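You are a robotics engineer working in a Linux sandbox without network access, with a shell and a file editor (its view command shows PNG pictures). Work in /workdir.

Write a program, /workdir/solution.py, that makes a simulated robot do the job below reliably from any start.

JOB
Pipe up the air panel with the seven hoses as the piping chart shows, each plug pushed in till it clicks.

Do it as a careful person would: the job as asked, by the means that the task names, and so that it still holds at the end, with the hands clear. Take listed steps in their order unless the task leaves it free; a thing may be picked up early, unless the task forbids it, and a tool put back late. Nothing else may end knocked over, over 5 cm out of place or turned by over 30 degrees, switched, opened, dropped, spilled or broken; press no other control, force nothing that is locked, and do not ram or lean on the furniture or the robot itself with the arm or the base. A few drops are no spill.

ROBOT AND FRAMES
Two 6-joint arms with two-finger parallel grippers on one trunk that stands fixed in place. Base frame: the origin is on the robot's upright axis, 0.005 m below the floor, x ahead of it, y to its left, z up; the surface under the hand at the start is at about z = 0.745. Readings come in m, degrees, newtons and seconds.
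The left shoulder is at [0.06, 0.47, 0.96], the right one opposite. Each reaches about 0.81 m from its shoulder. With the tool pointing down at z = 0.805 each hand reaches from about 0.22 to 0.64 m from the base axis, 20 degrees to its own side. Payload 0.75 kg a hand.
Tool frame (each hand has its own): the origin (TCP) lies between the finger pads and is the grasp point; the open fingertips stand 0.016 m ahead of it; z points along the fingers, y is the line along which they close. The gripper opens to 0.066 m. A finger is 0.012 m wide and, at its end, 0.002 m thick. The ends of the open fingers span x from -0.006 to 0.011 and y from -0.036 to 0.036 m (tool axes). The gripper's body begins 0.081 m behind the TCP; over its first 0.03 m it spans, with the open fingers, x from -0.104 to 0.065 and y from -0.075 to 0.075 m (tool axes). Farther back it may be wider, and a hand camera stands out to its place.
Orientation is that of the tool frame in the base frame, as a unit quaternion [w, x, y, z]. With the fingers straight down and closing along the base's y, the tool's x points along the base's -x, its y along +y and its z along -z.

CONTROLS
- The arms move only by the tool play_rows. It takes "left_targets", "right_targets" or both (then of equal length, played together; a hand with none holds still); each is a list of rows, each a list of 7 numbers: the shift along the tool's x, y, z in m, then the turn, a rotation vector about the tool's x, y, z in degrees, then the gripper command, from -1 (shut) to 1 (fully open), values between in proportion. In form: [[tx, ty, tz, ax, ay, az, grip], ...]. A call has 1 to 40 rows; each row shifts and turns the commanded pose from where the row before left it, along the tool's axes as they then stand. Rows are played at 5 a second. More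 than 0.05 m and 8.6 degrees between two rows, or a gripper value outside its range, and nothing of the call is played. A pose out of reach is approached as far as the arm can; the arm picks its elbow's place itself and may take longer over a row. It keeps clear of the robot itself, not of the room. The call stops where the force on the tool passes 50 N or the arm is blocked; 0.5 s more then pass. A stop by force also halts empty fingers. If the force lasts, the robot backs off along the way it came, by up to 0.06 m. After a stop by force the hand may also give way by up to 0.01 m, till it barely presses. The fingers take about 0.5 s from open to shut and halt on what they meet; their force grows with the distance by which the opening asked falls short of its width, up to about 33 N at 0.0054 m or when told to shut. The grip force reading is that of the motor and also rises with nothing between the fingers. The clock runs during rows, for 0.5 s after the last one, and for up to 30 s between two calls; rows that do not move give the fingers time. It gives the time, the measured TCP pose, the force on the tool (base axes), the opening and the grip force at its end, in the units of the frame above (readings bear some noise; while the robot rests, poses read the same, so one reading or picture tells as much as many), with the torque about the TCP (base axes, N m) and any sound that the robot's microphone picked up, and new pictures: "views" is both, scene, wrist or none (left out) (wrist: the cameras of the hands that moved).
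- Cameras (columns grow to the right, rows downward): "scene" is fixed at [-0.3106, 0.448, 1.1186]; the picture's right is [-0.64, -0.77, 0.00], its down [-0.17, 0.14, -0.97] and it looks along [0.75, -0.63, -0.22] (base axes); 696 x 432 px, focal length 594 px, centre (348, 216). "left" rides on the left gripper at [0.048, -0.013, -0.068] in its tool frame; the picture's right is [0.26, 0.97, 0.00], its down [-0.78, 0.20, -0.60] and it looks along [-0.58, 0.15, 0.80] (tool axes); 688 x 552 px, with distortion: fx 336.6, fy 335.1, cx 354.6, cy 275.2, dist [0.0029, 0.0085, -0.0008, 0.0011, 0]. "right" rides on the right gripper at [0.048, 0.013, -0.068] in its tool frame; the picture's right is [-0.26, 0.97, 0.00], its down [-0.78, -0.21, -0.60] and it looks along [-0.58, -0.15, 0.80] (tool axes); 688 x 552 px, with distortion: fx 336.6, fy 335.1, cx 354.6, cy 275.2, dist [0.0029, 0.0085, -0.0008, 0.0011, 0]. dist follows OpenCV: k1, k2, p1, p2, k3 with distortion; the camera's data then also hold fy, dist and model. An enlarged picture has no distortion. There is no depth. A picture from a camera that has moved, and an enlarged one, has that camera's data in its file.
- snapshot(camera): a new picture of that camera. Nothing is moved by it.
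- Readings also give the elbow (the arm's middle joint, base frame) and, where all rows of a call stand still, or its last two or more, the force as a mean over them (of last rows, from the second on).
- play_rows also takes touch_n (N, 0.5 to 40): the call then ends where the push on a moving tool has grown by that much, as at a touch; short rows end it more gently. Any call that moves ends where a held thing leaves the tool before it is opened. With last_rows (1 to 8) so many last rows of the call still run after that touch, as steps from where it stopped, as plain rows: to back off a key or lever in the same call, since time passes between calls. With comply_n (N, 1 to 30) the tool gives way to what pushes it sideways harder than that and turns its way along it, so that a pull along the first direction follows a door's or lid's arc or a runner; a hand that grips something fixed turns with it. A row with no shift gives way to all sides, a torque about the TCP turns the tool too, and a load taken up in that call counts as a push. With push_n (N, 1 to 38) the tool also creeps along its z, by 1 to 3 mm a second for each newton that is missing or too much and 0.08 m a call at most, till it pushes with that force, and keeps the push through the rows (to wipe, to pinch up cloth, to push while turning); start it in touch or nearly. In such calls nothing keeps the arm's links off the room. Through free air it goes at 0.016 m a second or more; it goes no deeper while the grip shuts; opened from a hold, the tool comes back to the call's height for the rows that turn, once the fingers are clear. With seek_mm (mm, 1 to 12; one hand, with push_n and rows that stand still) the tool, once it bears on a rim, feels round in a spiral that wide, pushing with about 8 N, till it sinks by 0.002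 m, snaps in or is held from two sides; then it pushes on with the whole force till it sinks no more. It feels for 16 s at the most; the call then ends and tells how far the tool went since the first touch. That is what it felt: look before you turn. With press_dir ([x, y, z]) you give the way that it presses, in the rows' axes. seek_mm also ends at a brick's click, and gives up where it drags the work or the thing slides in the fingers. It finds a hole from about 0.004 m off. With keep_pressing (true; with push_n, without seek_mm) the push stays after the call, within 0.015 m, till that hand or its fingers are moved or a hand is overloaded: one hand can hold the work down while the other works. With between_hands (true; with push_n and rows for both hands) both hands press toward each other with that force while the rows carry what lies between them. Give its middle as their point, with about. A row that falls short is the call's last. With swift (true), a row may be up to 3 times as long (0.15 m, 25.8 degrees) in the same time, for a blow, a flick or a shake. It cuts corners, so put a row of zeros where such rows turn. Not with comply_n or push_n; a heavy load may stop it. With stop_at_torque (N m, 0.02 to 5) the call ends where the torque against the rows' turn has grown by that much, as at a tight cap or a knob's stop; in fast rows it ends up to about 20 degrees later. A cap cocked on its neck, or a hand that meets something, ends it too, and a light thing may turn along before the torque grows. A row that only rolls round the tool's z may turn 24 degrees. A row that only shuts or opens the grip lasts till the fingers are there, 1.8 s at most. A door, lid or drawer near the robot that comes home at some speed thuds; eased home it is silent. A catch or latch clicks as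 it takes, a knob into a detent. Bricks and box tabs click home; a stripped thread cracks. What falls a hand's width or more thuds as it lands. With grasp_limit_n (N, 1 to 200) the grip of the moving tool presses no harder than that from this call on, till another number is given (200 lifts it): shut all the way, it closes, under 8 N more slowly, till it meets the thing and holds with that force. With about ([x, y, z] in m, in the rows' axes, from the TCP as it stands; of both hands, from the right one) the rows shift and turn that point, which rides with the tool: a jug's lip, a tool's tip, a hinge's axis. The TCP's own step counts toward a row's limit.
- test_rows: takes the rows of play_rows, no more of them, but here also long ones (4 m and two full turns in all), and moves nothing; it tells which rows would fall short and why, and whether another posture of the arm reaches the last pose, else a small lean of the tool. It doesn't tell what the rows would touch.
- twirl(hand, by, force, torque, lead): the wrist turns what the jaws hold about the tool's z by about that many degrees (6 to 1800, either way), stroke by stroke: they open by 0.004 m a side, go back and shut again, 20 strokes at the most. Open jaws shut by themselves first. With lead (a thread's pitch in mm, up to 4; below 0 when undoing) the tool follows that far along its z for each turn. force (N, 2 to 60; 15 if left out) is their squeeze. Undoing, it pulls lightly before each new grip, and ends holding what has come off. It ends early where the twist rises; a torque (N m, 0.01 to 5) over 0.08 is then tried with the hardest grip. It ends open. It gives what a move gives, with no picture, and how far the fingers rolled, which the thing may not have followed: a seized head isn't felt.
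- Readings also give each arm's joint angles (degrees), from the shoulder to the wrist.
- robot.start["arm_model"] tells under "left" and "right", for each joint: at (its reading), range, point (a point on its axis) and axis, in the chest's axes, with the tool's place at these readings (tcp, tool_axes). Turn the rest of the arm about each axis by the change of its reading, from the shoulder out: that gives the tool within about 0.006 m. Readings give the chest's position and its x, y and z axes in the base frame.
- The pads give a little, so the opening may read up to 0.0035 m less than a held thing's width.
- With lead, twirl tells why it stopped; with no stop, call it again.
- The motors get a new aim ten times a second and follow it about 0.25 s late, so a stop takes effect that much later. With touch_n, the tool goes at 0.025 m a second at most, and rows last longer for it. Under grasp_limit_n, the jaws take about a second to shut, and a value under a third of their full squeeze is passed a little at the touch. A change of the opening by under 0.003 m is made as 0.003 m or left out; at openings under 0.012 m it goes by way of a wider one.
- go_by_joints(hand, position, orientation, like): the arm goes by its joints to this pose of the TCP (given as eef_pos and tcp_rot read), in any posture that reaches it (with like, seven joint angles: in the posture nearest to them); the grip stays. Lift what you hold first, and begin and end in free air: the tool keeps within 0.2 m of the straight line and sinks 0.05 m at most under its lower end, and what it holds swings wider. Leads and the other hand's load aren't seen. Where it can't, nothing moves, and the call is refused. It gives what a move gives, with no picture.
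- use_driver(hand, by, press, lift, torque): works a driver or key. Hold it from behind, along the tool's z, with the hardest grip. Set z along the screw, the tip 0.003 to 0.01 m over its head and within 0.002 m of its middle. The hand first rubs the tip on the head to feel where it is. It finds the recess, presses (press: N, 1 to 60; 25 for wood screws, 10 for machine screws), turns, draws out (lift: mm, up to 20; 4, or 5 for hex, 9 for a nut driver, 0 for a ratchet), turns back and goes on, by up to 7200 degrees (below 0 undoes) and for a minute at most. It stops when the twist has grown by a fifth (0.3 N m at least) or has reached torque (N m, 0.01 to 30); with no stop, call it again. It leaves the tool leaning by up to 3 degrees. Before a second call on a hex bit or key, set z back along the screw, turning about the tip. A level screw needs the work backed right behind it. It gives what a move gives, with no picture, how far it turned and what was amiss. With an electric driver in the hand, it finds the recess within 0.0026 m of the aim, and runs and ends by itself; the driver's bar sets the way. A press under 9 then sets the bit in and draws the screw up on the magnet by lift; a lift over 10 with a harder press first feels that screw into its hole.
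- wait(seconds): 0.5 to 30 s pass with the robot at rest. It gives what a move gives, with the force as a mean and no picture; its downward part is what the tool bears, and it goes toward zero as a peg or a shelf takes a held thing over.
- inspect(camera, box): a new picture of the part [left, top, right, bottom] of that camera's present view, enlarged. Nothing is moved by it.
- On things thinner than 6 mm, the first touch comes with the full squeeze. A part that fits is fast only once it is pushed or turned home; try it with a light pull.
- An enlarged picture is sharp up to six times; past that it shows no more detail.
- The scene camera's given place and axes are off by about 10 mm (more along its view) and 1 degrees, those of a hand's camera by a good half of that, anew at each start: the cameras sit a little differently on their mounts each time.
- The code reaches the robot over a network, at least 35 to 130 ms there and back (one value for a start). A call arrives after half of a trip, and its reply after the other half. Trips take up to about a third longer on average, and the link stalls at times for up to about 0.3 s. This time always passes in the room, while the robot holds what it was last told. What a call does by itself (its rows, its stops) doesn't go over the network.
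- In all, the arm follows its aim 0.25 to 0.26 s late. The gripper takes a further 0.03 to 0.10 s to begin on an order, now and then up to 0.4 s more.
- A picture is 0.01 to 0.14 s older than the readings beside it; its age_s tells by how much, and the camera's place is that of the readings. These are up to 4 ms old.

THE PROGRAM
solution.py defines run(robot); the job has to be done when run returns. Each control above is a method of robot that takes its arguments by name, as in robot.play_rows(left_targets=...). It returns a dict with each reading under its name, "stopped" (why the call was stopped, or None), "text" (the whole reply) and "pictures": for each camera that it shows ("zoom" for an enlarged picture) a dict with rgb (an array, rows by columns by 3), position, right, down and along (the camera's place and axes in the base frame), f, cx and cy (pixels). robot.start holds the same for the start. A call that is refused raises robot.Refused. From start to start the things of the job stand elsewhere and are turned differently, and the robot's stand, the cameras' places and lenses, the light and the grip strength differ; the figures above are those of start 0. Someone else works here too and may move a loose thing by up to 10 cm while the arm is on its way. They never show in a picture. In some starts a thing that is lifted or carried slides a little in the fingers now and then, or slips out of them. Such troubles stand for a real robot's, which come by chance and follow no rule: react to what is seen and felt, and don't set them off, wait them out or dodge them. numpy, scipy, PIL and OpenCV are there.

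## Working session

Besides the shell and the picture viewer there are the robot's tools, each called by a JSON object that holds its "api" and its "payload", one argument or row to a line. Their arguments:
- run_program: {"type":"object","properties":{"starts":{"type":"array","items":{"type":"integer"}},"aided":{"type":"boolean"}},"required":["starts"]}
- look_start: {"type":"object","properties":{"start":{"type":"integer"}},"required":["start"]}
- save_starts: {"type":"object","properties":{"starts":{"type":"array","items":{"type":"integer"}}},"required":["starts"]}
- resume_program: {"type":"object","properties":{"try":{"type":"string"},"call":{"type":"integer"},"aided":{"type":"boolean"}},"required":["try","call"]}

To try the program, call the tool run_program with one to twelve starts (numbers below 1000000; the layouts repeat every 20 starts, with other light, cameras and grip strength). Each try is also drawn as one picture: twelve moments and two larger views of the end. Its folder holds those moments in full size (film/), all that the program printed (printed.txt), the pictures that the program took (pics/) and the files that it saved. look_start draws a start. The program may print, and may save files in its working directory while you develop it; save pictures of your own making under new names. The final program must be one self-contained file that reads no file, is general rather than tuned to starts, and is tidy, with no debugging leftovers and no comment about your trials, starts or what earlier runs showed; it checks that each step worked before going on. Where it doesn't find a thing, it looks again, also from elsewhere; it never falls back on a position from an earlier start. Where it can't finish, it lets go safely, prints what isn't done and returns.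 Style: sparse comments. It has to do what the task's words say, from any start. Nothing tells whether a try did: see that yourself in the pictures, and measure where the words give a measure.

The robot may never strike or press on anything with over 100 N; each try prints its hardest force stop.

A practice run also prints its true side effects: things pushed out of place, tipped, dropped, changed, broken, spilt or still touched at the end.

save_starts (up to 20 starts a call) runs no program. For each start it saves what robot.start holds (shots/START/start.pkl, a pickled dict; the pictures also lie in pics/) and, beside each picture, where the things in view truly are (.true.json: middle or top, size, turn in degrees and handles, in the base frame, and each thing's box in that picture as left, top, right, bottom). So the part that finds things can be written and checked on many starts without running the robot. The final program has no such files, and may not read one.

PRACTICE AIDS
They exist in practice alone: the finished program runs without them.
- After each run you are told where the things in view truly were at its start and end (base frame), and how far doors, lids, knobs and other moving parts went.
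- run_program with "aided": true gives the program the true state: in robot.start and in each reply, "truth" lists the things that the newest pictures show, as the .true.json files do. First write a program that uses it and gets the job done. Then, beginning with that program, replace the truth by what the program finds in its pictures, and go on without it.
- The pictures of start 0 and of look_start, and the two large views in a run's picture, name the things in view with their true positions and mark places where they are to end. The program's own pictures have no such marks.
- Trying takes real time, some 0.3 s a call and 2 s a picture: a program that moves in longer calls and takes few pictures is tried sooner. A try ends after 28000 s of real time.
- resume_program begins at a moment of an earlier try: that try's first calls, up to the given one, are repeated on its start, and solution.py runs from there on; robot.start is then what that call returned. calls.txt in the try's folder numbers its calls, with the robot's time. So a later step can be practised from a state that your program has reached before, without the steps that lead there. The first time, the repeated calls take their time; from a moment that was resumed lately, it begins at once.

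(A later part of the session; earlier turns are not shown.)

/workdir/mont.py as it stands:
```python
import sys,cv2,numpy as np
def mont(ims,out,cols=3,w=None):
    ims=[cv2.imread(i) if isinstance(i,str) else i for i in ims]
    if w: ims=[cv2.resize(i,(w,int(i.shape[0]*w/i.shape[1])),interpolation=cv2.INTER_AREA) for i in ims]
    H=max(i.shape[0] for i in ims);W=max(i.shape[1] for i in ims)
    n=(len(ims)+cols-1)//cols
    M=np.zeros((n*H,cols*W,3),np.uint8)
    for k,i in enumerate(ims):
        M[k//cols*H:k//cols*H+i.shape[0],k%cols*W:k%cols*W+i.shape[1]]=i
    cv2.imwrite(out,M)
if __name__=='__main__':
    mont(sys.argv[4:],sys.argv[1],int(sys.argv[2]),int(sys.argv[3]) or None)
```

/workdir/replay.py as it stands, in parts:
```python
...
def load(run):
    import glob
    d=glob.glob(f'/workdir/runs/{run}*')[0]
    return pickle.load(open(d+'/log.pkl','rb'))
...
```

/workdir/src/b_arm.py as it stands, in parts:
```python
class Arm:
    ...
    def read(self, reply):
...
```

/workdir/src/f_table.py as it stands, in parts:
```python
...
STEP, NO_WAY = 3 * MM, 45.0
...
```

```bash
cd /workdir; ls runs/016_start0 | head -20 | tr '\n' ' '; du -sh runs/016*; for s in 0 3 5 9; do echo == $s; grep -E "^STEP|Trying|panel" runs/016_start$s/printed.txt | cut -c1-130 | sed -E 's/ +/ /g; s/call [0-9]+ //' | head -48; done
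```

```text
calls.txt d01_1a.jpg d01_2h.jpg d01_3h.jpg d01_4b.jpg d02_1a.jpg d02_2h.jpg d02_3h.jpg d02_4b.jpg d03_1a.jpg d03_2h.jpg d03_3h.jpg d03_4b.jpg d04_1a.jpg d04_2h.jpg d04_3h.jpg d04_4b.jpg d05_1a.jpg d05_2h.jpg d05_3h.jpg 272M	runs/016_start0
236M	runs/016_start3
480M	runs/016_start5
203M	runs/016_start9
== 0
panel [527.79 156.77 795.77 -1.24 104.16]
STEP 1 79.1 blue [ 466. -245.23] -30 to 8 [ 487.81 -223.58] ('right', 15, 0) 0.96 0.9 p3 s84
STEP 2 128.4 yellow [458. -75.23] 20 to 6 [ 490.03 -121. ] ('right', 15, 0) 0.91 0.9 p-16 s99
STEP 3 169.8 yellow [437. -40.23] 30 to 5 [491.22 -66.29] ('right', 15, 0) 0.97 0.9 p-11 s99
STEP 4 211.0 green [ 458. -279.23] -10 to 11 [ 485.22 -343.23] ('right', 15, 0) 0.96 0.9 p-12 s99
STEP 5 269.6 red [ 375. -430.23] 35 to 10 [ 486.08 -303.35] ('right', 10, 0) 0.97 0.9 p-12 s99
STEP 6 327.9 blue [ 477. -150.23] 0 to 3 [493.19 24.62] ('right', 15, 0) 0.94 0.8 p-13 s99
STEP 7 374.7 blue [407. 129.77] 5 to 0 [496.17 162.04] ('left', 15, 0) 0.99 0.9 p-12 s99
STEP 8 422.4 blue [443. -16.23] -40 to 1 [494.9 103.31] ('left', 20, 0) 0.98 1.0 p-12 s99
Trying again: can't get before the port
STEP 9 479.5 yellow [490. 76.77] -15 to 2 [494.04 64.02] ('left', 15, 0) 0.93 0.9 p-17 s99
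STEP 10 535.3 blue [450. -7.23] -25 to 1 [494.9 103.31] ('left', 20, 0) 0.92 1.0 p-9 s99
Trying again: can't get before the port
STEP 11 586.4 blue [459. -6.23] 170 to 1 [494.9 103.31] None 0.87 0.0 p31 s99
Trying again: the plug isn't where it was
STEP 12 614.5 blue [460. -7.23] -35 to 1 [494.9 103.31] ('left', 20, 0) 0.87 1.0 p-12 s99
STEP 13 686.4 yellow [485. 43.77] 10 to 4 [492.08 -26.73] None 0.94 0.2 p-13 s99
Trying again: stopped while lowering it
STEP 14 726.1 blue [454. 20.77] 30 to 3 [493.19 24.62] ('left', 15, -8) 0.97 0.8 p18 s99
STEP 15 783.2 yellow [485. 45.77] 10 to 4 [492.08 -26.73] None 0.90 0.9 p-17 s99
STEP 16 821.3 yellow [398. 18.77] -55 to 4 [492.08 -26.73] None 0.79 0.9 p10 s95
STEP 17 860.6 yellow [389. 33.77] -50 to 4 [492.08 -26.73] ('left', 15, 0) 0.95 1.0 p-7 s99
STEP 18 918.5 green [ 419. -390.23] -30 to 13 [ 481.75 -503.51] None 0.83 0.7 p-7 s99
STEP 19 946.0 yellow [ 436. -395.23] -15 to 9 [ 486.95 -263.5 ] ('right', 10, 0) 0.94 0.8 p-5 s99
STEP 20 982.2 yellow [ 413. -362.23] -60 to 7 [ 489.17 -160.74] ('right', 15, 0) 0.98 0.9 p7 s99
STEP 21 1022.4 red [ 431. -470.23] -35 to 12 [ 483.97 -400.73] ('right', 10, 0) 0.98 0.9 p6 s99
Trying again: the plug isn't where it was
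STEP 22 1038.6 red [ 406. -429.23] -45 to 12 [ 483.97 -400.73] ('right', 15, 0) 0.95 1.0 p-1 s99
Trying again: the plug doesn't go in
STEP 23 1198.7 red [ 404. -427.23] -45 to 12 [ 483.97 -400.73] ('right', 15, 0) 0.97 1.0 p-10 s99
STEP 24 1256.2 green [ 380. -387.23] -60 to 13 [ 481.75 -503.51] ('right', 15, 0) 0.98 0.9 p-4 s99
Trying again: the plug doesn't go in
STEP 25 1407.5 green [ 377. -392.23] -40 to 13 [ 481.75 -503.51] ('right', 15, 0) 0.98 0.9 p-8 s99
Trying again: lost it while lifting
STEP 26 1523.2 green [ 494. -505.23] 0 to 13 [ 481.75 -503.51] None 0.68 0.8 p10 s99
Trying again: the fingers don't hold the right thing
STEP 27 1549.2 green [ 491. -506.23] 0 to 13 [ 481.75 -503.51] None 0.73 1.0 p-5 s99
Trying again: lost it on the way
STEP 28 1579.5 green [ 494. -505.23] 0 to 13 [ 481.75 -503.51] None 0.70 0.9 p-7 s99
STEP 29 1608.9 green [ 345. -442.23] -20 to 13 [ 481.75 -503.51] ('right', 10, -8) 0.99 0.8 p7 s99
== 3
panel [583.41 209.99 781.22 1.62 103.82]
STEP 1 72.9 yellow [524. -60.01] -15 to 6 [559.61 -68.4 ] ('right', 20, 8) 0.92 0.8 p5 s82
STEP 2 126.7 yellow [528. -20.01] 10 to 5 [558.07 -13.88] ('right', 20, 8) 0.89 0.8 p-7 s99
Trying again: the plug doesn't go in
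STEP 3 308.3 blue [ 454. -138.01] 5 to 8 [ 562.5 -170.63] ('right', 15, 0) 0.97 0.9 p-13 s99
STEP 4 353.5 blue [ 508. -238.01] -15 to 3 [555.51 76.72] None 0.93 0.9 p-6 s30
STEP 5 381.8 blue [ 317. -129.01] -65 to 3 [555.51 76.72] ('left', 20, 0) 0.98 0.9 p3 s42
STEP 6 442.3 yellow [551. -25.01] 15 to 5 [558.07 -13.88] ('right', 25, 8) 0.92 0.2 p-8 s99
Trying again: the plug isn't where it was
STEP 7 461.5 red [ 456. -468.01] -15 to 12 [ 567.5 -347.17] ('right', 10, 0) 0.95 0.8 p-13 s99
STEP 8 505.3 green [ 524. -300.01] 15 to 13 [ 570.4 -449.6] ('right', 15, 0) 0.97 0.8 p-11 s99
STEP 9 544.8 blue [358. 69.99] 110 to 0 [551.64 213.66] ('left', 15, 0) 1.00 1.0 p-12 s99
STEP 10 619.2 blue [478. 69.99] -35 to 1 [553.29 155.13] ('left', 15, 0) 0.96 0.9 p-5 s99
STEP 11 662.5 red [ 553. -403.01] -35 to 10 [ 564.75 -250.13] ('right', 15, 0) 0.91 0.8 p-5 s99
STEP 12 714.8 yellow [551. -25.01] 15 to 5 [558.07 -13.88] ('right', 25, 8) 0.92 0.2 p-11 s99
Trying again: the plug isn't seen in the fingers
STEP 13 751.2 green [ 520. -252.01] 35 to 11 [ 565.88 -289.87] None 0.98 0.8 p-7 s99
STEP 14 785.0 green [ 469. -265.01] 45 to 11 [ 565.88 -289.87] ('right', 15, 0) 0.97 1.0 p-1 s99
STEP 15 831.0 yellow [417. 226.99] -15 to 2 [554.4 115.98] None 0.97 0.9 p-13 s99
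STEP 16 857.0 yellow [381. 260.99] 10 to 2 [554.4 115.98] ('left', 15, 0) 0.97 0.9 p-4 s99
STEP 17 925.6 yellow [497. 96.99] 25 to 4 [556.96 25.55] ('left', 20, 0) 0.90 0.8 p4 s95
Trying again: the fingers don't hold the right thing
STEP 18 952.5 yellow [550. 111.99] 35 to 4 [556.96 25.55] None 0.70 1.0 p1 s97
STEP 19 984.5 yellow [480. 27.99] -45 to 4 [556.96 25.55] ('left', 20, 0) 0.91 0.9 p4 s93
STEP 20 1060.9 yellow [ 461. -369.01] 15 to 9 [ 563.63 -210.41] None 0.92 0.9 p-20 s99
STEP 21 1087.6 yellow [ 380. -332.01] 50 to 9 [ 563.63 -210.41] ('right', 10, 0) 0.99 1.0 p-2 s99
STEP 22 1131.1 yellow [ 450. -378.01] -55 to 7 [ 560.73 -108.01] ('right', 15, 0) 0.96 0.9 p-11 s99
STEP 23 1175.2 yellow [553. -29.01] 15 to 5 [558.07 -13.88] None 0.65 0.8 p-13 s99
STEP 24 1209.2 yellow [506. -16.01] 35 to 5 [558.07 -13.88] ('right', 20, 0) 0.93 0.8 p-3 s99
== 5
panel [546.59 376.37 781.62 4.78 100.03]
STEP 1 77.0 yellow [414. 100.37] -25 to 6 [538.1 107.24] ('left', 15, 0) 0.97 0.9 p2 s8
STEP 2 141.7 yellow [423. 179.37] 65 to 5 [533.72 159.62] ('left', 15, 0) 0.96 0.9 p-5 s97
Trying again: the plug doesn't go in
STEP 3 308.6 green [419. -54.63] -70 to 11 [ 555.9 -105.48] ('right', 10, 0) 0.92 0.9 p-9 s99
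Trying again: can't line the plug up
STEP 4 394.3 red [ 491. -238.63] 35 to 10 [552.71 -67.31] ('right', 15, 0) 0.95 0.8 p-15 s99
STEP 5 475.5 yellow [424. 180.37] 65 to 5 [533.72 159.62] ('left', 15, 0) 0.97 1.0 p-13 s99
Trying again: can't line the plug up
STEP 6 576.1 green [ 536. -105.63] 20 to 11 [ 555.9 -105.48] ('right', 15, 0) 0.79 0.4 p27 s99
Trying again: the plug isn't where it was
STEP 7 596.1 green [ 567. -104.63] 95 to 11 [ 555.9 -105.48] None 0.55 0.0 p43 s99
Trying again: no hold within reach
STEP 8 625.2 blue [514. 284.37] -15 to 0 [515.43 378.18] ('left', 15, 0) 0.93 0.8 p-14 s99
STEP 9 719.7 blue [502. 240.37] -20 to 1 [520.13 321.96] ('left', 15, 0) 0.94 0.8 p-12 s99
STEP 10 778.9 red [ 488. -269.63] -40 to 12 [ 560.51 -160.53] ('right', 15, 0) 0.94 0.9 p-13 s99
STEP 11 837.9 green [ 536. -105.63] 20 to 13 [ 568.74 -258.92] ('right', 15, 0) 0.83 0.5 p27 s99
Trying again: lost it on the way
STEP 12 891.3 yellow [423. 183.37] 65 to 5 [533.72 159.62] ('left', 15, 0) 0.97 0.9 p-12 s99
STEP 13 957.7 yellow [380. 240.37] 15 to 4 [530.55 197.49] ('left', 15, 0) 0.98 1.0 p-13 s99
STEP 14 1020.5 yellow [308. 326.37] 100 to 2 [523.28 284.35] None 0.98 1.0 p-13 s99
STEP 15 1068.4 yellow [327. 281.37] 90 to 2 [523.28 284.35] ('left', 15, 0) 0.96 1.0 p-13 s99
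STEP 16 1128.8 blue [522. 26.37] 40 to 8 [546.31 9.05] None 0.88 0.9 p-18 s99
STEP 17 1179.2 green [ 537. -122.63] 15 to 11 [ 555.9 -105.48] None 0.73 0.6 p27 s99
Trying again: can't come down on it
STEP 18 1205.5 green [ 567. -108.63] 100 to 11 [ 555.9 -105.48] None 0.60 0.0 p34 s99
Trying again: lost it on the way
STEP 19 1239.5 green [ 567. -104.63] 95 to 11 [ 555.9 -105.48] None 0.59 0.0 p17 s99
Trying again: can't come down on it
STEP 20 1287.2 green [ 567. -104.63] 95 to 11 [ 555.9 -105.48] None 0.56 0.0 p19 s99
Trying again: lost it on the way
STEP 21 1339.3 yellow [ 523. -190.63] 25 to 9 [549.51 -29.16] None 0.74 0.6 p3 s99
STEP 22 1379.3 blue [454. 2.37] 20 to 3 [526.43 246.64] ('left', 15, -8) 0.84 0.0 p-13 s99
Trying again: can't come down on it
STEP 23 1423.0 yellow [ 481. -222.63] 15 to 9 [549.51 -29.16] ('right', 15, 0) 0.93 0.9 p-17 s99
STEP 24 1477.0 green [ 567. -106.63] 95 to 11 [ 555.9 -105.48] None 0.60 0.0 p45 s99
Trying again: no hold within reach
STEP 25 1488.1 green [ 567. -104.63] 95 to 11 [ 555.9 -105.48] None 0.59 0.0 p30 s99
Trying again: no hold within reach
STEP 26 1499.6 green [ 567. -106.63] 95 to 11 [ 555.9 -105.48] None 0.56 0.0 p30 s99
Trying again: no hold within reach
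STEP 27 1526.1 yellow [ 471. -194.63] -90 to 7 [541.28 69.2 ] None 0.91 1.0 p-8 s99
STEP 28 1567.8 yellow [332. -25.63] -65 to 7 [541.28 69.2 ] ('left', 15, 0) 0.97 0.9 p24 s99
Trying again: the plug isn't seen in the fingers
STEP 29 1649.7 yellow [359. -26.63] -45 to 7 [541.28 69.2 ] ('left', 15, 0) 0.94 1.0 p18 s99
Trying again: the plug sits badly in the fingers
STEP 30 1702.1 green [ 567. -104.63] 95 to 11 [ 555.9 -105.48] None 0.57 0.0 p30 s99
Trying again: no hold within reach
== 9
panel [531.41 479.6 787.17 7.37 102.48]
STEP 1 76.7 blue [394. 357.6] 10 to 0 [499.69 480.04] ('left', 10, 0) 0.99 0.9 p4 s83
STEP 2 161.5 green [553. 80.6] -25 to 11 [563.51 -13.07] None 0.93 0.7 p-12 s99
STEP 3 197.3 green [556. 83.6] -20 to 11 [563.51 -13.07] None 0.96 0.8 p-12 s99
STEP 4 235.8 green [340. 55.6] 15 to 11 [563.51 -13.07] ('right', 20, 0) 1.00 0.9 p4 s99
STEP 5 275.3 green [431. 56.6] 95 to 13 [ 583.75 -169.49] ('right', 20, -8) 0.99 1.0 p41 s99
STEP 6 341.8 red [ 416. -146.4] 10 to 10 [558.47 25.85] ('right', 20, 0) 0.96 0.9 p-16 s99
STEP 7 393.5 yellow [471. 388.6] 35 to 2 [512.07 384.38] ('left', 15, 0) 0.95 0.9 p-15 s42
STEP 8 437.9 blue [401. 308.6] -50 to 1 [507.11 422.72] ('left', 10, 0) 0.99 0.9 p-8 s99
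STEP 9 478.5 blue [491. 160.6] -5 to 8 [548.4 103.71] ('left', 15, 0) 0.97 0.8 p-13 s99
STEP 10 517.4 blue [509. 216.6] 30 to 3 [517.05 345.93] ('left', 15, 0) 0.95 0.7 p-12 s99
STEP 11 555.6 red [ 457. -101.4] -60 to 12 [570.77 -69.19] ('right', 15, 0) 0.95 0.8 p-10 s99
STEP 12 610.4 yellow [507. 240.6] 0 to 6 [535.44 203.81] ('left', 15, 0) 0.92 0.8 p-9 s99
STEP 13 650.5 yellow [495. 312.6] 40 to 5 [528.53 257.21] ('left', 15, 0) 0.96 0.8 p-5 s99
STEP 14 686.7 yellow [485. -99.4] -40 to 9 [553.44 64.74] ('right', 30, 0) 0.94 0.9 p-10 s99
STEP 15 839.4 yellow [549. 22.6] -30 to 7 [540.46 165.03] None 0.76 0.9 p-0 s99
STEP 16 874.7 yellow [464. 145.6] 45 to 7 [540.46 165.03] ('left', 15, 0) 0.96 0.5 p2 s99
STEP 17 918.3 yellow [477. 456.6] 30 to 4 [523.53 295.82] None 0.95 0.8 p-12 s99
STEP 18 944.1 yellow [423. 518.6] 55 to 4 [523.53 295.82] ('left', 15, 0) 0.97 1.0 p0 s99
```

View /workdir/runs/016_start0/film.png

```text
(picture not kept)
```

```bash
cd /workdir && cat > st.sh <<'E'
# usage: st.sh run step
awk -v n="$2" '/^STEP/{p=($2==n)} /options/{p=0} p' runs/$1/${3:-printed.txt} | sed -E 's/ +/ /g; s/\[ /[/g' | cut -c1-150
E
sh st.sh 016_start0 22; sh st.sh 016_start0 23; sh st.sh 016_start0 25
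```

```text
STEP 22 1038.6 call 548 red [406. -429.23] -45 to 12 [483.97 -400.73] ('right', 15, 0) 0.95 1.0 p-1 s99
 loose [-1.64 0.87 1.54] turn 0.6 tilt 0.6 q 0.95
 down [0.8 0.23 -0.08] width 0.0125
 hold [0.77 -0.05 11.84] pitch 13.9 q 0.96 0.0125
 hold [0.81 -0.07 11.75] pitch 13.5 q 0.96 0.0125
 roll 0.0 bore [0.12 0.67 0.04]
 peck [0. 0.] [-1.38 -0.26 0.13] [3.28 -0.09 0.32]
 F 7 [5.14 0.04 0.35] [-7.0, -0.8, -1.5] 
 peck [0. -2.4] [-0.92 -0.33 -2.07] [0.87 0.28 -4.82]
 F 7 [0.96 0.22 -5.68] [-12.0, 0.4, 5.1] 
 peck [0. 2.4] [-0.94 0.66 2.6 ] [2.86 -0.04 0.46]
 F 7 [4.58 -0.04 0.59] [-7.3, -0.7, -0.6] 
 hold [0.8 -0.07 11.77] pitch 13.6 q 0.96 0.0125
 roll 0.0 bore [-0.17 0.74 -0.4 ]
 peck [2.4 0. ] [-0.8 2.1 0.07] [1.15 2.7 -2.47]
 F 7 [1.34 2.59 -2.59] [-11.1, 0.3, 4.7] 
 peck [-2.4 0. ] [-1.52 -2.15 -0.24] [1.23 -1.41 -3.37]
 F 7 [1.35 -1.54 -4.28] [-13.0, 0.4, 5.3] 
 peck [2.4 -3. ] [-1.46 2.8 -3.35] [1.23 2.87 -6.25]
 F 7 [1.32 2.69 -6.75] [-12.6, -0.7, 2.8] 
 hold [0.82 -0.07 11.76] pitch 13.4 q 0.92 0.0125
 roll 0.0 bore [0.17 0.63 0.13]
 peck [-2.4 -3. ] [-2.09 -2.4 -2.48] [0.71 -2.39 -5.1 ]
 F 7 [0.86 -2.61 -5.56] [-10.2, 0.2, 1.9] 
 peck [2.4 3. ] [-1.31 2.66 3.42] [0.78 2.4 0.11]
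 F 7 [0.85 2.18 -0.51] [-10.5, 0.9, 3.1] 
 peck [-2.4 3. ] [-1.37 -2.88 2.94] [0.64 -3.11 0.05]
 F 7 [0.82 -3.07 -0.36] [-12.5, 0.2, 3.6] 
 hold [0.81 -0.08 11.77] pitch 13.4 q 0.96 0.0125
 roll 0.0 bore [0.09 0.67 0.01]
 peck [0. -5.] [-2.08 0.02 -4.75] [1. 0.32 -7.25]
 F 7 [1.18 0.18 -7.41] [-12.4, 0.4, 4.4] 
 peck [0. 5.] [-1.22 -0.11 4.77] [1.41 0.67 1.47]
 F 7 [4.27 0.04 0.83] [-5.4, -1.2, -3.1] 
Trying again: the plug doesn't go in
 [None, None]
 shown {4: 0.68}
STEP 23 1198.7 call 646 red [404. -427.23] -45 to 12 [483.97 -400.73] ('right', 15, 0) 0.97 1.0 p-10 s99
 loose [-0.8 -0.79 1.45] turn -0.3 tilt 0.8 q 0.93
 down [0.36 -0.29 -0.29] width 0.0125
 hold [1.39 -0.09 11.46] pitch 13.9 q 0.96 0.0125
 hold [1.37 -0.1 11.45] pitch 13.5 q 0.96 0.0125
 roll 0.0 bore [0.08 0.78 -0.04]
 peck [0. 0.] [-1.95 0.15 -0.53] [4.34 0.08 0.01]
 F 7 [5.1 -0.08 0.22] [-8.0, -1.1, 1.9] 
 peck [0. -2.4] [-1.71 -0.21 -2.73] [1.19 0.23 -4.97]
 F 7 [1.4 0.19 -5.29] [-11.7, 0.9, 3.9] 
 peck [0. 2.4] [-2.5 0.24 2.21] [3.83 -0.08 0.08]
 F 7 [6.72 -0.16 0.19] [-8.8, -1.4, 0.7] 
 F 13 [9. -0.44 0.34] [-15.9, 0.8, 1.4] 
 F 17 [11.15 -0.31 0.25] [-20.0, -0.8, 0.8] 
 F 21 [14. -0.51 0.36] [-25.4, -1.8, 1.9] click 
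 shown {4: 0.68}
STEP 25 1407.5 call 775 green [377. -392.23] -40 to 13 [481.75 -503.51] ('right', 15, 0) 0.98 0.9 p-8 s99
 loose [-0.59 2.14 1.31] turn 1.5 tilt -1.3 q 0.95
 down [-0.02 -0.88 0.34] width 0.0125
 hold [0.73 -0.18 12.01] pitch 14.5 q 0.92 0.0125
 hold [0.73 -0.22 12.04] pitch 14.0 q 0.96 0.0125
 roll 0.0 bore [0.1 0.02 0.15]
 peck [0. 0.] [-2.15 0.04 -0.09] [3.96 0.08 0.22]
 F 7 [5.68 -0.11 0.47] [-7.6, 0.6, -1.9] 
 peck [0. -2.4] [-0.83 -0.19 -2.66] [1.52 -0.6 -5.17]
 F 7 [1.65 -0.61 -5.31] [-12.4, 1.0, 3.8] 
 peck [0. 2.4] [-1.81 0.05 2.4 ] [3.8 0.01 0.42]
 F 7 [5.4 -0.01 0.31] [-9.3, 0.5, -1.3] 
 hold [0.81 -0.2 11.92] pitch 14.2 q 1.0 0.0125
 roll 0.0 bore [0.07 -0. 0.11]
 peck [2.4 0. ] [-1.57 2.69 0.05] [1.18 2.59 -2.35]
 F 7 [1.29 2.61 -2.65] [-13.0, 1.6, 2.9] 
 peck [-2.4 0. ] [-0.9 -2.57 -0.19] [1.31 -2.76 -2.1 ]
 F 7 [1.41 -2.78 -2.1 ] [-11.4, 0.8, 2.0] 
 peck [2.4 -3. ] [-1.96 2.62 -2.47] [1.21 2.69 -4.81]
 F 7 [1.32 2.66 -4.91] [-10.8, 0.4, 2.3] 
 hold [0.69 -0.23 12.14] pitch 13.8 q 0.88 0.0125
 roll 0.0 bore [0.03 0.09 0.02]
 peck [-2.4 -3. ] [-1.67 -2.64 -3.15] [1.81 -2.35 -4.98]
 F 7 [1.68 -2.17 -5.72] [-11.1, 0.4, 2.2] 
 peck [2.4 3. ] [-1.72 1.91 2.95] [2.19 1.38 0.68]
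 F 7 [4.69 0.04 0.43] [-5.7, 0.5, -2.0] 
 F 13 [7.62 0.04 0.35] [-13.1, 0.4, -2.2] 
 F 17 [8.7 0.08 0.3 ] [-18.8, 0.1, -1.6] 
 F 21 [9.63 0.02 0.09] [-26.8, -0.1, 0.2] 
 F 25 [10.27 -0.07 -0.06] [-29.2, 1.0, -0.2] 
 F 29 [11.08 0.16 0.24] [-30.2, 0.3, 0.0] 
 F 33 [11.37 0.22 0.15] [-39.3, 0.2, 2.3] 
 F 37 [11.37 0.13 0.15] [-38.9, 1.2, 1.1] 
Trying again: lost it while lifting
 [None, 'stopped in row 4 (right hand): the force on the tool passed its limit at 59 N (the readings are from after the stop); the commanded pose is n
 shown {4: 0.68}
```

```bash
cd /workdir && sh st.sh 016_start3 2;  sh st.sh 016_start5 2 | head -30;  sh st.sh 016_start5 3; sh st.sh 016_start5 12
```

```text
STEP 2 126.7 call 65 yellow [528. -20.01] 10 to 5 [558.07 -13.88] ('right', 20, 8) 0.89 0.8 p-7 s99
 loose [-7.09 -1.04 3.08] turn 0.7 tilt -1.1 q 0.95
 down [0.63 0.18 0.78] width 0.0125
 hold [1.5 -0.01 12.63] pitch 19.9 q 0.83 0.0125
 hold [1.4 -0.01 12.86] pitch 19.5 q 0.88 0.0125
 roll 30.0 bore [-0.02 0.5 0.13]
 peck [0. 0.] [-1.19 0.06 0.65] [3.7 -0.06 0.41]
 F 7 [4.7 -0.12 0.5 ] [-8.5, -1.5, -1.4] 
 peck [0. -2.4] [-0.56 -1.07 -2.16] [0.75 2.47 -4.27]
 F 7 [1.02 3.46 -4.45] [-10.4, -1.7, 1.5] 
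 peck [0. 2.4] [-0.84 -1. 1.37] [2.61 -0.02 0.52]
 F 7 [4.32 0.05 0.49] [-4.6, 1.0, -1.7] 
 hold [1.44 -0.01 12.77] pitch 19.7 q 0.91 0.0125
 roll 30.0 bore [0.07 0.48 0.26]
 peck [2.4 0. ] [-1.67 2.56 0.86] [0.77 6. -1.45]
 F 7 [0.89 6.56 -1.76] [-13.4, -6.2, 2.8] 
 peck [-2.4 0. ] [-1.5 -1.73 0.4 ] [3.33 0.02 0.15]
 F 7 [4.92 0.03 0.01] [-8.9, -2.3, -0.9] 
 peck [2.4 -3. ] [-1.21 2.17 -4.38] [0.76 5.22 -6.74]
 F 7 [0.89 5.62 -7.02] [-12.8, -3.8, 3.8] 
 hold [1.43 -0.02 12.83] pitch 19.4 q 0.91 0.0125
 roll 30.0 bore [0.13 0.54 0.39]
 peck [-2.4 -3. ] [-1.98 -2.35 -3.26] [0.59 0.08 -4.73]
 F 7 [0.63 1.05 -4.99] [-12.4, -3.2, 3.5] 
 peck [2.4 3. ] [-2.13 1.17 2.44] [0.83 4.96 0.95]
 F 7 [0.78 6.11 0.67] [-12.3, -5.1, 4.4] 
 peck [-2.4 3. ] [-0.85 -1.77 4.04] [0.62 1.02 2.36]
 F 7 [0.94 1.57 2.27] [-9.8, -2.9, 3.1] 
 hold [1.52 0.01 12.66] pitch 19.4 q 0.87 0.0125
 roll 30.0 bore [0.06 0.54 0.26]
 peck [0. -5.] [-1.63 1.07 -4.16] [0.51 3.04 -6.19]
 F 7 [0.75 3.64 -6.64] [-13.3, -3.7, 2.8] 
 peck [0. 5.] [-1.78 -0.79 4.85] [0.76 1.02 3.23]
 F 7 [0.91 1.69 2.78] [-12.6, -4.3, 4.0] 
Trying again: the plug doesn't go in
 [None, None]
 shown {}
STEP 2 141.7 call 77 yellow [423. 179.37] 65 to 5 [533.72 159.62] ('left', 15, 0) 0.96 0.9 p-5 s97
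 loose [-0.64 -2.05 1.87] turn -2.5 tilt -0.1 q 0.91
 down [-0.93 2.24 0.01] width 0.012
 hold [2.07 0.07 11.09] pitch 15.6 q 0.83 0.012
 hold [2.16 0.05 10.91] pitch 15.7 q 0.88 0.0122
 roll -18.0 bore [0.26 -1.26 0.62]
 peck [0. 0.] [-2.07 2.01 -1.36] [1.16 0.77 -2.93]
 F 7 [1.44 0.58 -3.26] [-12.8, 1.2, 3.4] 
 peck [0. -2.4] [-0.92 0.29 -2.13] [1.34 -0.99 -3.68]
 F 7 [1.56 -1.11 -4.08] [-13.9, 1.6, 4.6] 
 peck [0. 2.4] [-2.76 1.47 2.37] [1.13 -0.43 2.19]
 F 7 [1.18 -0.5 2. ] [-11.4, 2.0, 0.4] 
 hold [2.24 0.04 10.81] pitch 14.6 q 0.83 0.0122
 roll -18.0 bore [0.22 -1.32 0.5 ]
 peck [2.4 0. ] [-1.93 2.73 -0.17] [1.14 1.78 -2.37]
 F 7 [1.33 1.57 -2.54] [-12.9, 2.0, 3.9] 
 peck [-2.4 0. ] [-0.91 -2.22 -0.13] [1.13 -4.44 -1.8 ]
 F 7 [1.17 -4.46 -1.91] [-12.4, 1.1, 1.9] 
 peck [2.4 -3. ] [-2.24 2.98 -4.59] [1.24 1.91 -6.11]
 F 7 [1.31 1.66 -6.42] [-15.0, 3.8, 2.9] 
 hold [2.32 0.02 10.7 ] pitch 14.1 q 0.88 0.0122
 roll -18.0 bore [0.2 -1.31 0.49]
 peck [-2.4 -3. ] [-1.4 -2.54 -3.45] [1.1 -3.23 -4.26]
 F 7 [1.2 -3.33 -4.31] [-10.9, 1.2, 1.1] 
 peck [2.4 3. ] [-2.14 1.9 2.84] [2.15 0.96 0.47]
 F 7 [4.14 0.41 0.35] [-6.7, 0.0, -1.9] 
 peck [-2.4 3. ] [-2.72 -2.61 2.53] [1. -3.95 0.26]
 F 7 [1.11 -4.19 -0.06] [-13.1, 1.4, 2.2] 
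 hold [2.4 0.01 10.61] pitch 14.3 q 0.88 0.0122
 roll -18.0 bore [0.26 -1.39 0.6 ]
STEP 3 308.6 call 178 green [419. -54.63] -70 to 11 [555.9 -105.48] ('right', 10, 0) 0.92 0.9 p-9 s99
 loose [-2.45 0.2 3.56] turn 4.1 tilt 2.4 q 0.84
 down [-0.6 -0.74 0.32] width 0.0122
 hold [2.36 -0.12 11.39] pitch 8.4 q 0.88 0.0122
 hold [2.22 -0.16 11.66] pitch 7.3 q 0.76 0.0122
 roll 24.0 bore [0.53 1.39 1.06]
 peck [0. 0.] [-2.66 0.09 0.34] [3.9 -0.57 0.27]
 F 7 [6.63 -0.54 0.3 ] [-8.1, -1.3, -2.1] 
 F 13 [7.8 -0.59 0.04] [-13.8, -1.1, -2.1] 
 F 17 [9.23 -0.45 0.1 ] [-22.0, -3.7, 0.0] 
 F 21 [9.61 -0.6 -0.01] [-22.7, -2.4, -2.2] 
 F 25 [13.36 -1.02 0.65] [-24.9, -1.5, -1.6] 
 F 29 [19.49 -2.6 3.23] [-31.5, -2.7, -1.0] 
 F 33 [19.51 -2.56 3.23] [-27.5, 0.0, -4.5] 
 F 37 [19.5 -2.44 3.25] [-30.8, -2.1, -3.9] 
Trying again: can't line the plug up
 [None, 'stopped in row 7 (right hand): the force on the tool passed its limit at 50 N (the readings are from after the stop); the commanded pose is n
 shown {}
 shown {}
STEP 12 891.3 call 501 yellow [423. 183.37] 65 to 5 [533.72 159.62] ('left', 15, 0) 0.97 0.9 p-12 s99
 loose [-0.47 -2.02 2.04] turn 3.8 tilt -0.6 q 0.93
 down [-0.39 0.7 -0.23] width 0.0122
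 hold [1.53 0.07 11.32] pitch 15.6 q 0.83 0.0122
 hold [1.63 0.05 11.11] pitch 15.8 q 0.83 0.0122
 roll -18.0 bore [0.2 -1.4 0.54]
 peck [0. 0.] [-0.9 -1.75 0.59] [2. -1.25 -0.67]
 F 7 [4.42 0.26 -0.33] [-6.8, -0.3, -0.5] 
 F 13 [8.75 0.51 -0.32] [-13.9, 0.9, 1.3] 
 F 17 [11.96 0.62 -0.13] [-15.8, -1.7, -3.4] 
 F 21 [13.74 0.84 -0.29] [-22.1, -3.8, -0.3] click 
 shown {}
 shown {}
```

```bash
cd /workdir && cat > stats.py <<'E'
import re,sys,glob,numpy as np
def nums(s): return [float(x) for x in re.findall(r'-?\d+\.?\d*',s)]
for d in sorted(glob.glob(f'runs/{sys.argv[1]}_*')):
    txt=open(d+'/printed.txt').read()
    for blk in txt.split('\nSTEP ')[1:]:
        L=blk.split('\n'); h=L[0]
        F=[l for l in L if l.startswith('   F')]
        if not F: continue
        port=re.search(r'to (\d+)',h).group(1); arm='L' if 'left' in h else 'R'
        roll=nums([l for l in L if 'roll' in l][0])[0]; hold=nums([l for l in L if l.startswith('  hold')][-1])
        pk=nums([l for l in L if 'peck' in l][0])
        seq=' '.join('%d:%.1f%s'%(nums(l)[0],nums(l)[1],'*' if 'click' in l else '') for l in F if nums(l)[0]>7)
        print(d[-2:],h.split()[0],arm,port,'r%d'%roll,'p%d'%hold[3],'first (%.1f %.1f)->%.1f'%(pk[3],pk[4],nums(F[0])[1]),'n',sum('peck' in l for l in L),seq)
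E
python stats.py 016
```

```text
t0 1 R 8 r12 p14 first (0.4 0.1)->6.4 n 1 13:8.5 17:10.8 21:13.9*
t0 2 R 6 r18 p14 first (-0.1 -0.2)->5.6 n 1 13:9.2 17:11.6 21:14.3*
t0 3 R 5 r24 p13 first (-0.2 -0.0)->6.6 n 1 13:9.8 17:13.3*
t0 4 R 11 r0 p14 first (-0.3 0.0)->2.2 n 3 13:7.8 17:9.6 21:12.8*
t0 5 R 10 r0 p8 first (0.1 0.4)->5.2 n 3 13:7.8 17:9.6 21:12.7*
t0 6 R 3 r30 p14 first (0.1 -0.0)->8.3 n 1 13:12.7 17:14.7*
t0 7 L 0 r-18 p13 first (0.5 0.2)->6.0 n 1 13:9.7 17:11.6 21:15.7*
t0 9 L 2 r-24 p13 first (0.1 0.1)->5.7 n 2 13:9.8 17:13.2*
t0 12 L 1 r-12 p38 first (-0.5 -0.0)->6.1 n 3 13:9.9 17:13.3 21:15.5*
t0 14 L 3 r-30 p5 first (-1.0 -1.4)->7.4 n 1 13:9.3 17:11.4 21:14.1*
t0 17 L 4 r-30 p14 first (1.0 0.7)->6.6 n 1 13:8.7 17:11.5 21:13.7*
t0 19 R 9 r6 p6 first (-0.3 -0.2)->4.8 n 1 13:7.8 17:9.8 21:13.6*
t0 20 R 7 r18 p14 first (-0.1 -0.2)->7.0 n 1 13:9.0 17:11.3 21:14.3*
t0 22 R 12 r0 p13 first (-0.3 0.1)->5.1 n 11 
t0 23 R 12 r0 p13 first (0.1 -0.5)->5.1 n 3 13:9.0 17:11.2 21:14.0*
t0 24 R 13 r0 p13 first (-0.3 0.5)->5.4 n 11 
t0 25 R 13 r0 p13 first (0.0 -0.1)->5.7 n 8 13:7.6 17:8.7 21:9.6 25:10.3 29:11.1 33:11.4 37:11.4
t0 29 R 13 r0 p8 first (0.7 0.0)->5.0 n 1 13:8.1 17:10.9 21:13.7*
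t3 1 R 6 r24 p20 first (0.1 0.9)->6.8 n 1 13:10.6 17:13.6*
t3 2 R 5 r30 p19 first (0.1 0.7)->4.7 n 11 
t3 3 R 8 r12 p14 first (-1.6 -1.0)->5.5 n 1 13:9.0 17:13.4*
t3 5 L 3 r-24 p19 first (-0.4 0.5)->5.1 n 1 13:7.1 17:8.8 21:10.5 25:14.0*
t3 7 R 12 r0 p9 first (0.3 0.1)->6.3 n 1 13:9.2 17:13.2*
t3 8 R 13 r0 p15 first (0.1 -0.5)->7.2 n 1 13:11.2 17:13.1*
t3 9 L 0 r-12 p14 first (0.6 0.6)->5.6 n 2 13:9.8 17:12.4 21:15.3*
t3 10 L 1 r-18 p14 first (0.1 -0.1)->6.8 n 1 13:10.4 17:14.7*
t3 11 R 10 r6 p14 first (-0.5 -0.0)->6.1 n 1 13:8.9 17:13.4*
t3 14 R 11 r6 p13 first (-0.0 -0.3)->6.5 n 1 13:9.3 17:13.6*
t3 16 L 2 r-18 p14 first (0.4 0.0)->5.5 n 3 13:8.4 17:10.0 21:11.1 25:14.0*
t3 19 L 4 r-30 p19 first (-0.7 -1.8)->1.3 n 3 13:8.6 17:9.9 21:13.4*
t3 21 R 9 r12 p9 first (-0.2 -0.5)->6.7 n 1 13:11.2 17:13.8*
t3 22 R 7 r18 p16 first (-0.1 0.5)->6.8 n 1 13:8.6 17:11.3 21:13.3*
t3 24 R 5 r30 p19 first (-0.4 -0.4)->6.8 n 1 13:8.2 17:9.6 21:13.7*
t5 1 L 6 r-18 p15 first (0.0 -1.7)->0.8 n 3 13:7.8 17:12.2*
t5 2 L 5 r-18 p14 first (2.0 -1.4)->1.4 n 11 
t5 3 R 11 r24 p7 first (0.1 0.3)->6.6 n 1 13:7.8 17:9.2 21:9.6 25:13.4 29:19.5 33:19.5 37:19.5
t5 4 R 10 r24 p13 first (0.2 0.5)->4.0 n 3 13:8.5 17:12.1*
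t5 5 L 5 r-18 p15 first (0.2 0.2)->5.1 n 3 
t5 8 L 0 r0 p14 first (-1.0 -1.6)->2.8 n 5 13:10.5 17:14.7*
t5 9 L 1 r0 p14 first (0.1 0.1)->6.6 n 1 13:9.7 17:14.4*
t5 10 R 12 r18 p13 first (-0.6 -0.1)->4.7 n 1 13:9.1 17:13.4*
t5 12 L 5 r-18 p15 first (-1.8 0.6)->4.4 n 1 13:8.8 17:12.0 21:13.7*
t5 13 L 4 r-12 p15 first (0.9 0.7)->4.7 n 1 13:7.9 17:13.0*
t5 15 L 2 r-6 p15 first (-0.1 0.5)->8.2 n 1 13:10.2 17:14.1*
t5 23 R 9 r30 p13 first (-1.4 -0.8)->6.9 n 1 13:8.8 17:12.8*
t5 28 L 7 r-24 p8 first (-0.3 -0.8)->-1.9 n 3 
t5 47 L 7 r-24 p-3 first (0.6 -0.2)->4.1 n 3 
t9 1 L 0 r0 p12 first (-1.3 0.1)->5.8 n 4 13:8.9 17:10.7 21:14.6*
t9 4 R 11 r30 p19 first (-0.3 0.3)->7.6 n 1 13:12.8*
t9 5 R 13 r12 p20 first (0.2 0.1)->4.4 n 2 13:8.7 17:13.0*
t9 6 R 10 r36 p19 first (-0.2 0.7)->7.9 n 1 13:11.6*
t9 7 L 2 r0 p13 first (-0.1 0.8)->8.9 n 1 13:14.4*
t9 8 L 1 r0 p8 first (-0.2 -0.8)->9.7 n 1 13:14.7*
t9 9 L 8 r-18 p13 first (0.5 0.2)->6.8 n 1 13:8.8 17:13.6*
t9 10 L 3 r0 p13 first (0.4 -0.2)->5.8 n 1 13:10.0 17:13.9*
t9 11 R 12 r24 p14 first (0.1 0.1)->7.8 n 1 13:12.7*
t9 12 L 6 r-12 p14 first (-0.1 -0.7)->6.1 n 1 13:9.6 17:13.6*
t9 13 L 5 r-6 p14 first (-0.1 -0.1)->7.0 n 1 13:13.2*
t9 14 R 9 r36 p28 first (-0.0 0.7)->6.1 n 9 13:9.7 17:13.5*
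t9 16 L 7 r-18 p14 first (0.8 -0.2)->6.7 n 1 13:9.4 17:13.3*
t9 18 L 4 r-6 p16 first (0.7 -0.2)->7.6 n 1 13:9.5 17:14.1*
```

```bash
cd /workdir && R=runs/016_start5; ls $R | grep -E "^d0[3-7]|^d11" | tr '\n' ' '; python mont.py /tmp/m.png 3 460 $R/d03_3h.jpg $R/d03_4b.jpg $R/d04_4b.jpg $R/d06_1a.jpg $R/d11_1a.jpg $R/d11_2h.jpg; sed -n 190,215p $R/calls.txt | cut -c1-220
```

```text
d03_1a.jpg d03_2h.jpg d03_3h.jpg d03_4b.jpg d04_1a.jpg d04_2h.jpg d04_3h.jpg d04_4b.jpg d05_1a.jpg d05_2h.jpg d05_3h.jpg d05_4b.jpg d05_5h.jpg d05_6b.jpg d06_1a.jpg d11_1a.jpg d11_2h.jpg 190 337.3 s play_rows
191 339.4 s play_rows
192 339.5 s inspect
193 341.3 s play_rows
194 343.5 s play_rows
195 344.8 s play_rows
196 346.1 s play_rows
197 347.5 s play_rows
198 348.7 s play_rows
199 349.8 s play_rows
200 351.0 s play_rows
201 352.1 s play_rows
202 353.2 s play_rows
203 354.4 s play_rows
204 356.1 s play_rows
205 358.2 s play_rows
206 360.4 s play_rows
207 362.5 s play_rows
208 364.4 s play_rows
209 366.4 s play_rows
210 367.9 s play_rows
211 370.1 s play_rows
212 371.7 s play_rows
213 374.3 s play_rows
214 377.8 s play_rows
215 381.0 s play_rows
```

View /tmp/m.png

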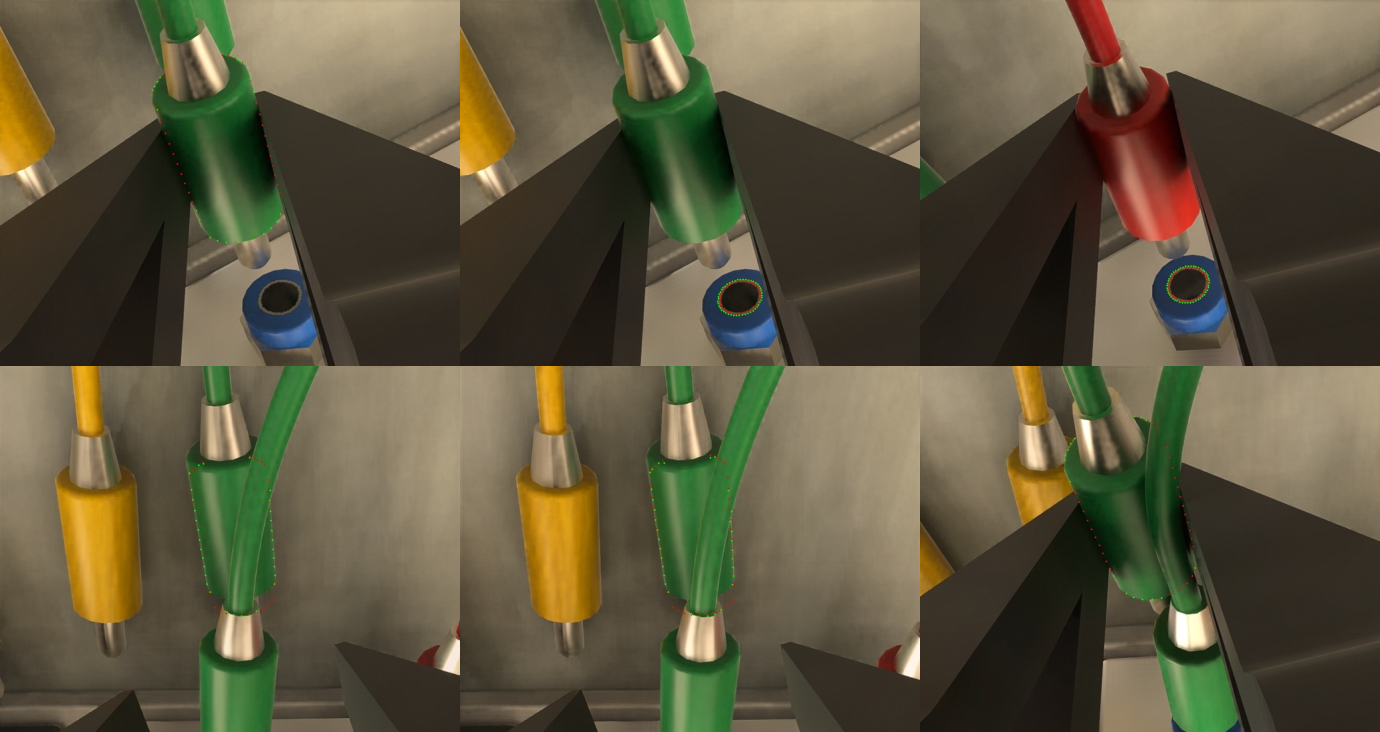

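```bash
cd /workdir && cat > calls.py <<'E'
import sys,pickle,glob,numpy as np
log=pickle.load(open(glob.glob(f'runs/{sys.argv[1]}*')[0]+'/log.pkl','rb'))
h=sys.argv[2]
for i in range(int(sys.argv[3]),int(sys.argv[4])):
    n,k,r=log[i]
    if 'time_s' not in r or h+'_eef_pos' not in r: print(i,n); continue
    print(i,r['time_s'],len(k.get(h+'_targets',[])),r[h+'_eef_pos'],r[h+'_force'],r[h+'_moment'],r[h+'_gripper_width'],r[h+'_grasp_force'],[l for l in r['text'].splitlines() if l.startswith('heard')],(r['stopped'] or '')[30:90])
E
python calls.py 016_start5 right 194 216; python calls.py 016_start0 right 826 846
```

```text
194 343.5 8 [0.5391, -0.1118, 0.7764] [-4.2, -3.2, 0.9] [0.03, -0.02, 0.0] 0.0122 20.8 [] 
195 344.8 4 [0.5458, -0.1118, 0.7765] [-8.1, -4.5, 2.6] [0.08, -0.06, -0.05] 0.0122 20.8 [] 
196 346.1 4 [0.5484, -0.1115, 0.7763] [-8.1, -1.3, -2.1] [-0.02, 0.02, 0.04] 0.0122 21.0 [] 
197 347.5 4 [0.5496, -0.1114, 0.7761] [-13.8, -1.1, -2.1] [-0.07, 0.19, 0.06] 0.0122 21.2 [] 
198 348.7 3 [0.551, -0.1112, 0.7761] [-22.0, -3.7, 0.0] [0.08, 0.05, 0.06] 0.0122 20.5 [] 
199 349.8 3 [0.5514, -0.1113, 0.776] [-22.7, -2.4, -2.2] [0.05, 0.14, 0.02] 0.0122 21.5 [] 
200 351.0 3 [0.5552, -0.1113, 0.7765] [-24.9, -1.5, -1.6] [-0.05, 0.32, 0.23] 0.0122 21.7 [] 
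201 352.1 3 [0.5614, -0.1123, 0.7789] [-31.5, -2.7, -1.0] [0.18, 0.06, 0.22] 0.0122 21.1 [] 
202 353.2 3 [0.5614, -0.1123, 0.7789] [-27.5, 0.0, -4.5] [-0.01, 0.42, 0.34] 0.0122 21.6 [] 
203 354.4 3 [0.5614, -0.1122, 0.7789] [-30.8, -2.1, -3.9] [-0.02, 0.43, 0.34] 0.0122 21.3 [] 
204 356.1 6 [0.561, -0.1125, 0.7793] [-1.3, -1.9, 4.0] [0.07, -0.05, 0.06] 0.0122 20.9 [] 
205 358.2 6 [0.541, -0.1168, 0.7847] [-0.5, -0.9, 0.2] [0.0, -0.03, -0.02] 0.0 15.6 []  the held thing left the tool; the commanded pose is now the
206 360.4 8 [0.5412, -0.1157, 0.7838] [-16.2, -12.5, 16.5] [0.0, 0.17, 0.13] 0.0 15.7 [] 
207 362.5 8 [0.5416, -0.1154, 0.7837] [-25.7, -20.7, 27.9] [-0.03, 0.32, 0.12] 0.0 15.6 [] 
208 364.4 8 [0.541, -0.1156, 0.784] [0.1, -2.3, 4.6] [-0.07, 0.16, 0.05] 0.0 15.7 []  the force on the tool passed its limit at 50 N (the reading
209 366.4 2 [0.541, -0.1156, 0.7844] [1.2, 0.9, 0.1] [-0.02, 0.03, -0.01] 0.0221 0.0 [] 
210 367.9 5 [0.5344, -0.1405, 0.8363] [4.7, 2.2, -1.3] [0.06, -0.01, -0.03] 0.0221 0.1 [] 
211 370.1 8 [0.3339, -0.0717, 0.9536] [2.1, 1.3, -1.6] [0.04, -0.03, 0.01] 0.0659 0.1 [] 
212 371.7 5 [0.3325, -0.2104, 0.9541] [2.9, 2.7, 0.5] [0.01, 0.05, 0.01] 0.0659 0.0 [] 
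213 374.3 10 [0.3267, -0.5157, 0.9985] [2.7, -0.9, 1.0] [0.04, -0.04, -0.05] 0.0659 0.1 [] 
214 377.8 0 [0.3267, -0.5158, 0.9985] [3.1, 0.7, 0.8] [0.06, -0.02, -0.03] 0.0659 0.0 [] 
215 381.0 0 [0.3267, -0.5158, 0.9985] [2.9, -0.6, 0.1] [0.06, -0.02, -0.03] 0.0659 0.0 [] 
826 1488.2 4 [0.475, -0.4985, 0.7864] [-6.7, -0.2, 1.9] [0.0, -0.07, -0.04] 0.0125 33.3 [] 
827 1489.4 3 [0.4749, -0.4984, 0.7857] [-11.1, 0.4, 2.2] [0.03, 0.14, 0.06] 0.0125 33.2 [] 
828 1490.7 3 [0.4748, -0.4985, 0.7854] [-0.2, 1.3, -1.1] [-0.04, 0.09, 0.01] 0.0125 32.8 [] 
829 1491.8 3 [0.4659, -0.4972, 0.7862] [3.9, 0.1, -1.7] [0.02, 0.05, 0.03] 0.0125 32.8 [] 
830 1494.0 8 [0.4708, -0.4939, 0.793] [-2.8, -0.9, 0.7] [0.03, -0.04, 0.0] 0.0125 33.2 [] 
831 1496.2 8 [0.4724, -0.4926, 0.7944] [-1.8, -0.4, 0.1] [-0.02, -0.02, 0.0] 0.0125 33.1 [] 
832 1498.5 8 [0.4714, -0.494, 0.7942] [-2.5, -0.7, 1.4] [0.03, -0.02, 0.0] 0.0125 32.7 [] 
833 1499.8 4 [0.4755, -0.4946, 0.7921] [-5.5, -1.6, 1.9] [-0.03, -0.01, -0.01] 0.0125 32.7 [] 
834 1501.0 3 [0.4779, -0.4958, 0.7916] [-5.7, 0.5, -2.0] [-0.04, 0.22, -0.02] 0.0125 32.9 [] 
835 1502.2 3 [0.4808, -0.4958, 0.7915] [-13.1, 0.4, -2.2] [-0.01, 0.1, 0.04] 0.0125 33.6 [] 
836 1503.4 3 [0.4819, -0.496, 0.7915] [-18.8, 0.1, -1.6] [-0.05, 0.26, -0.08] 0.0125 32.9 [] 
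837 1504.8 3 [0.4829, -0.4959, 0.7913] [-26.8, -0.1, 0.2] [-0.05, 0.03, -0.01] 0.0125 33.0 [] 
838 1505.9 3 [0.4835, -0.4961, 0.7912] [-29.2, 1.0, -0.2] [-0.05, 0.04, 0.02] 0.0125 32.8 [] 
839 1507.2 3 [0.4843, -0.496, 0.7915] [-30.2, 0.3, 0.0] [-0.01, 0.43, -0.05] 0.0125 32.9 [] 
840 1508.3 3 [0.4846, -0.4959, 0.7914] [-39.3, 0.2, 2.3] [-0.08, 0.1, -0.05] 0.0125 32.6 [] 
841 1509.5 3 [0.4846, -0.496, 0.7914] [-38.9, 1.2, 1.1] [0.02, 0.35, 0.0] 0.0125 33.2 [] 
842 1510.9 4 [0.4846, -0.4962, 0.7913] [0.4, 1.6, 1.3] [0.0, -0.08, 0.01] 0.0125 33.3 [] 
843 1512.3 4 [0.4828, -0.4956, 0.7925] [34.3, 0.9, -24.7] [0.03, -0.03, -0.06] 0.0125 32.8 [] 
844 1513.4 8 [0.4829, -0.4955, 0.7923] [5.0, -0.5, -10.3] [0.0, -0.15, 0.02] 0.0125 33.3 []  the force on the tool passed its limit at 53 N (the reading
845 1514.7 5 [0.4823, -0.4961, 0.7934] [2.0, -0.6, -2.5] [-0.04, -0.05, 0.02] 0.0125 33.0 []  the force on the tool passed its limit at 59 N (the reading
```

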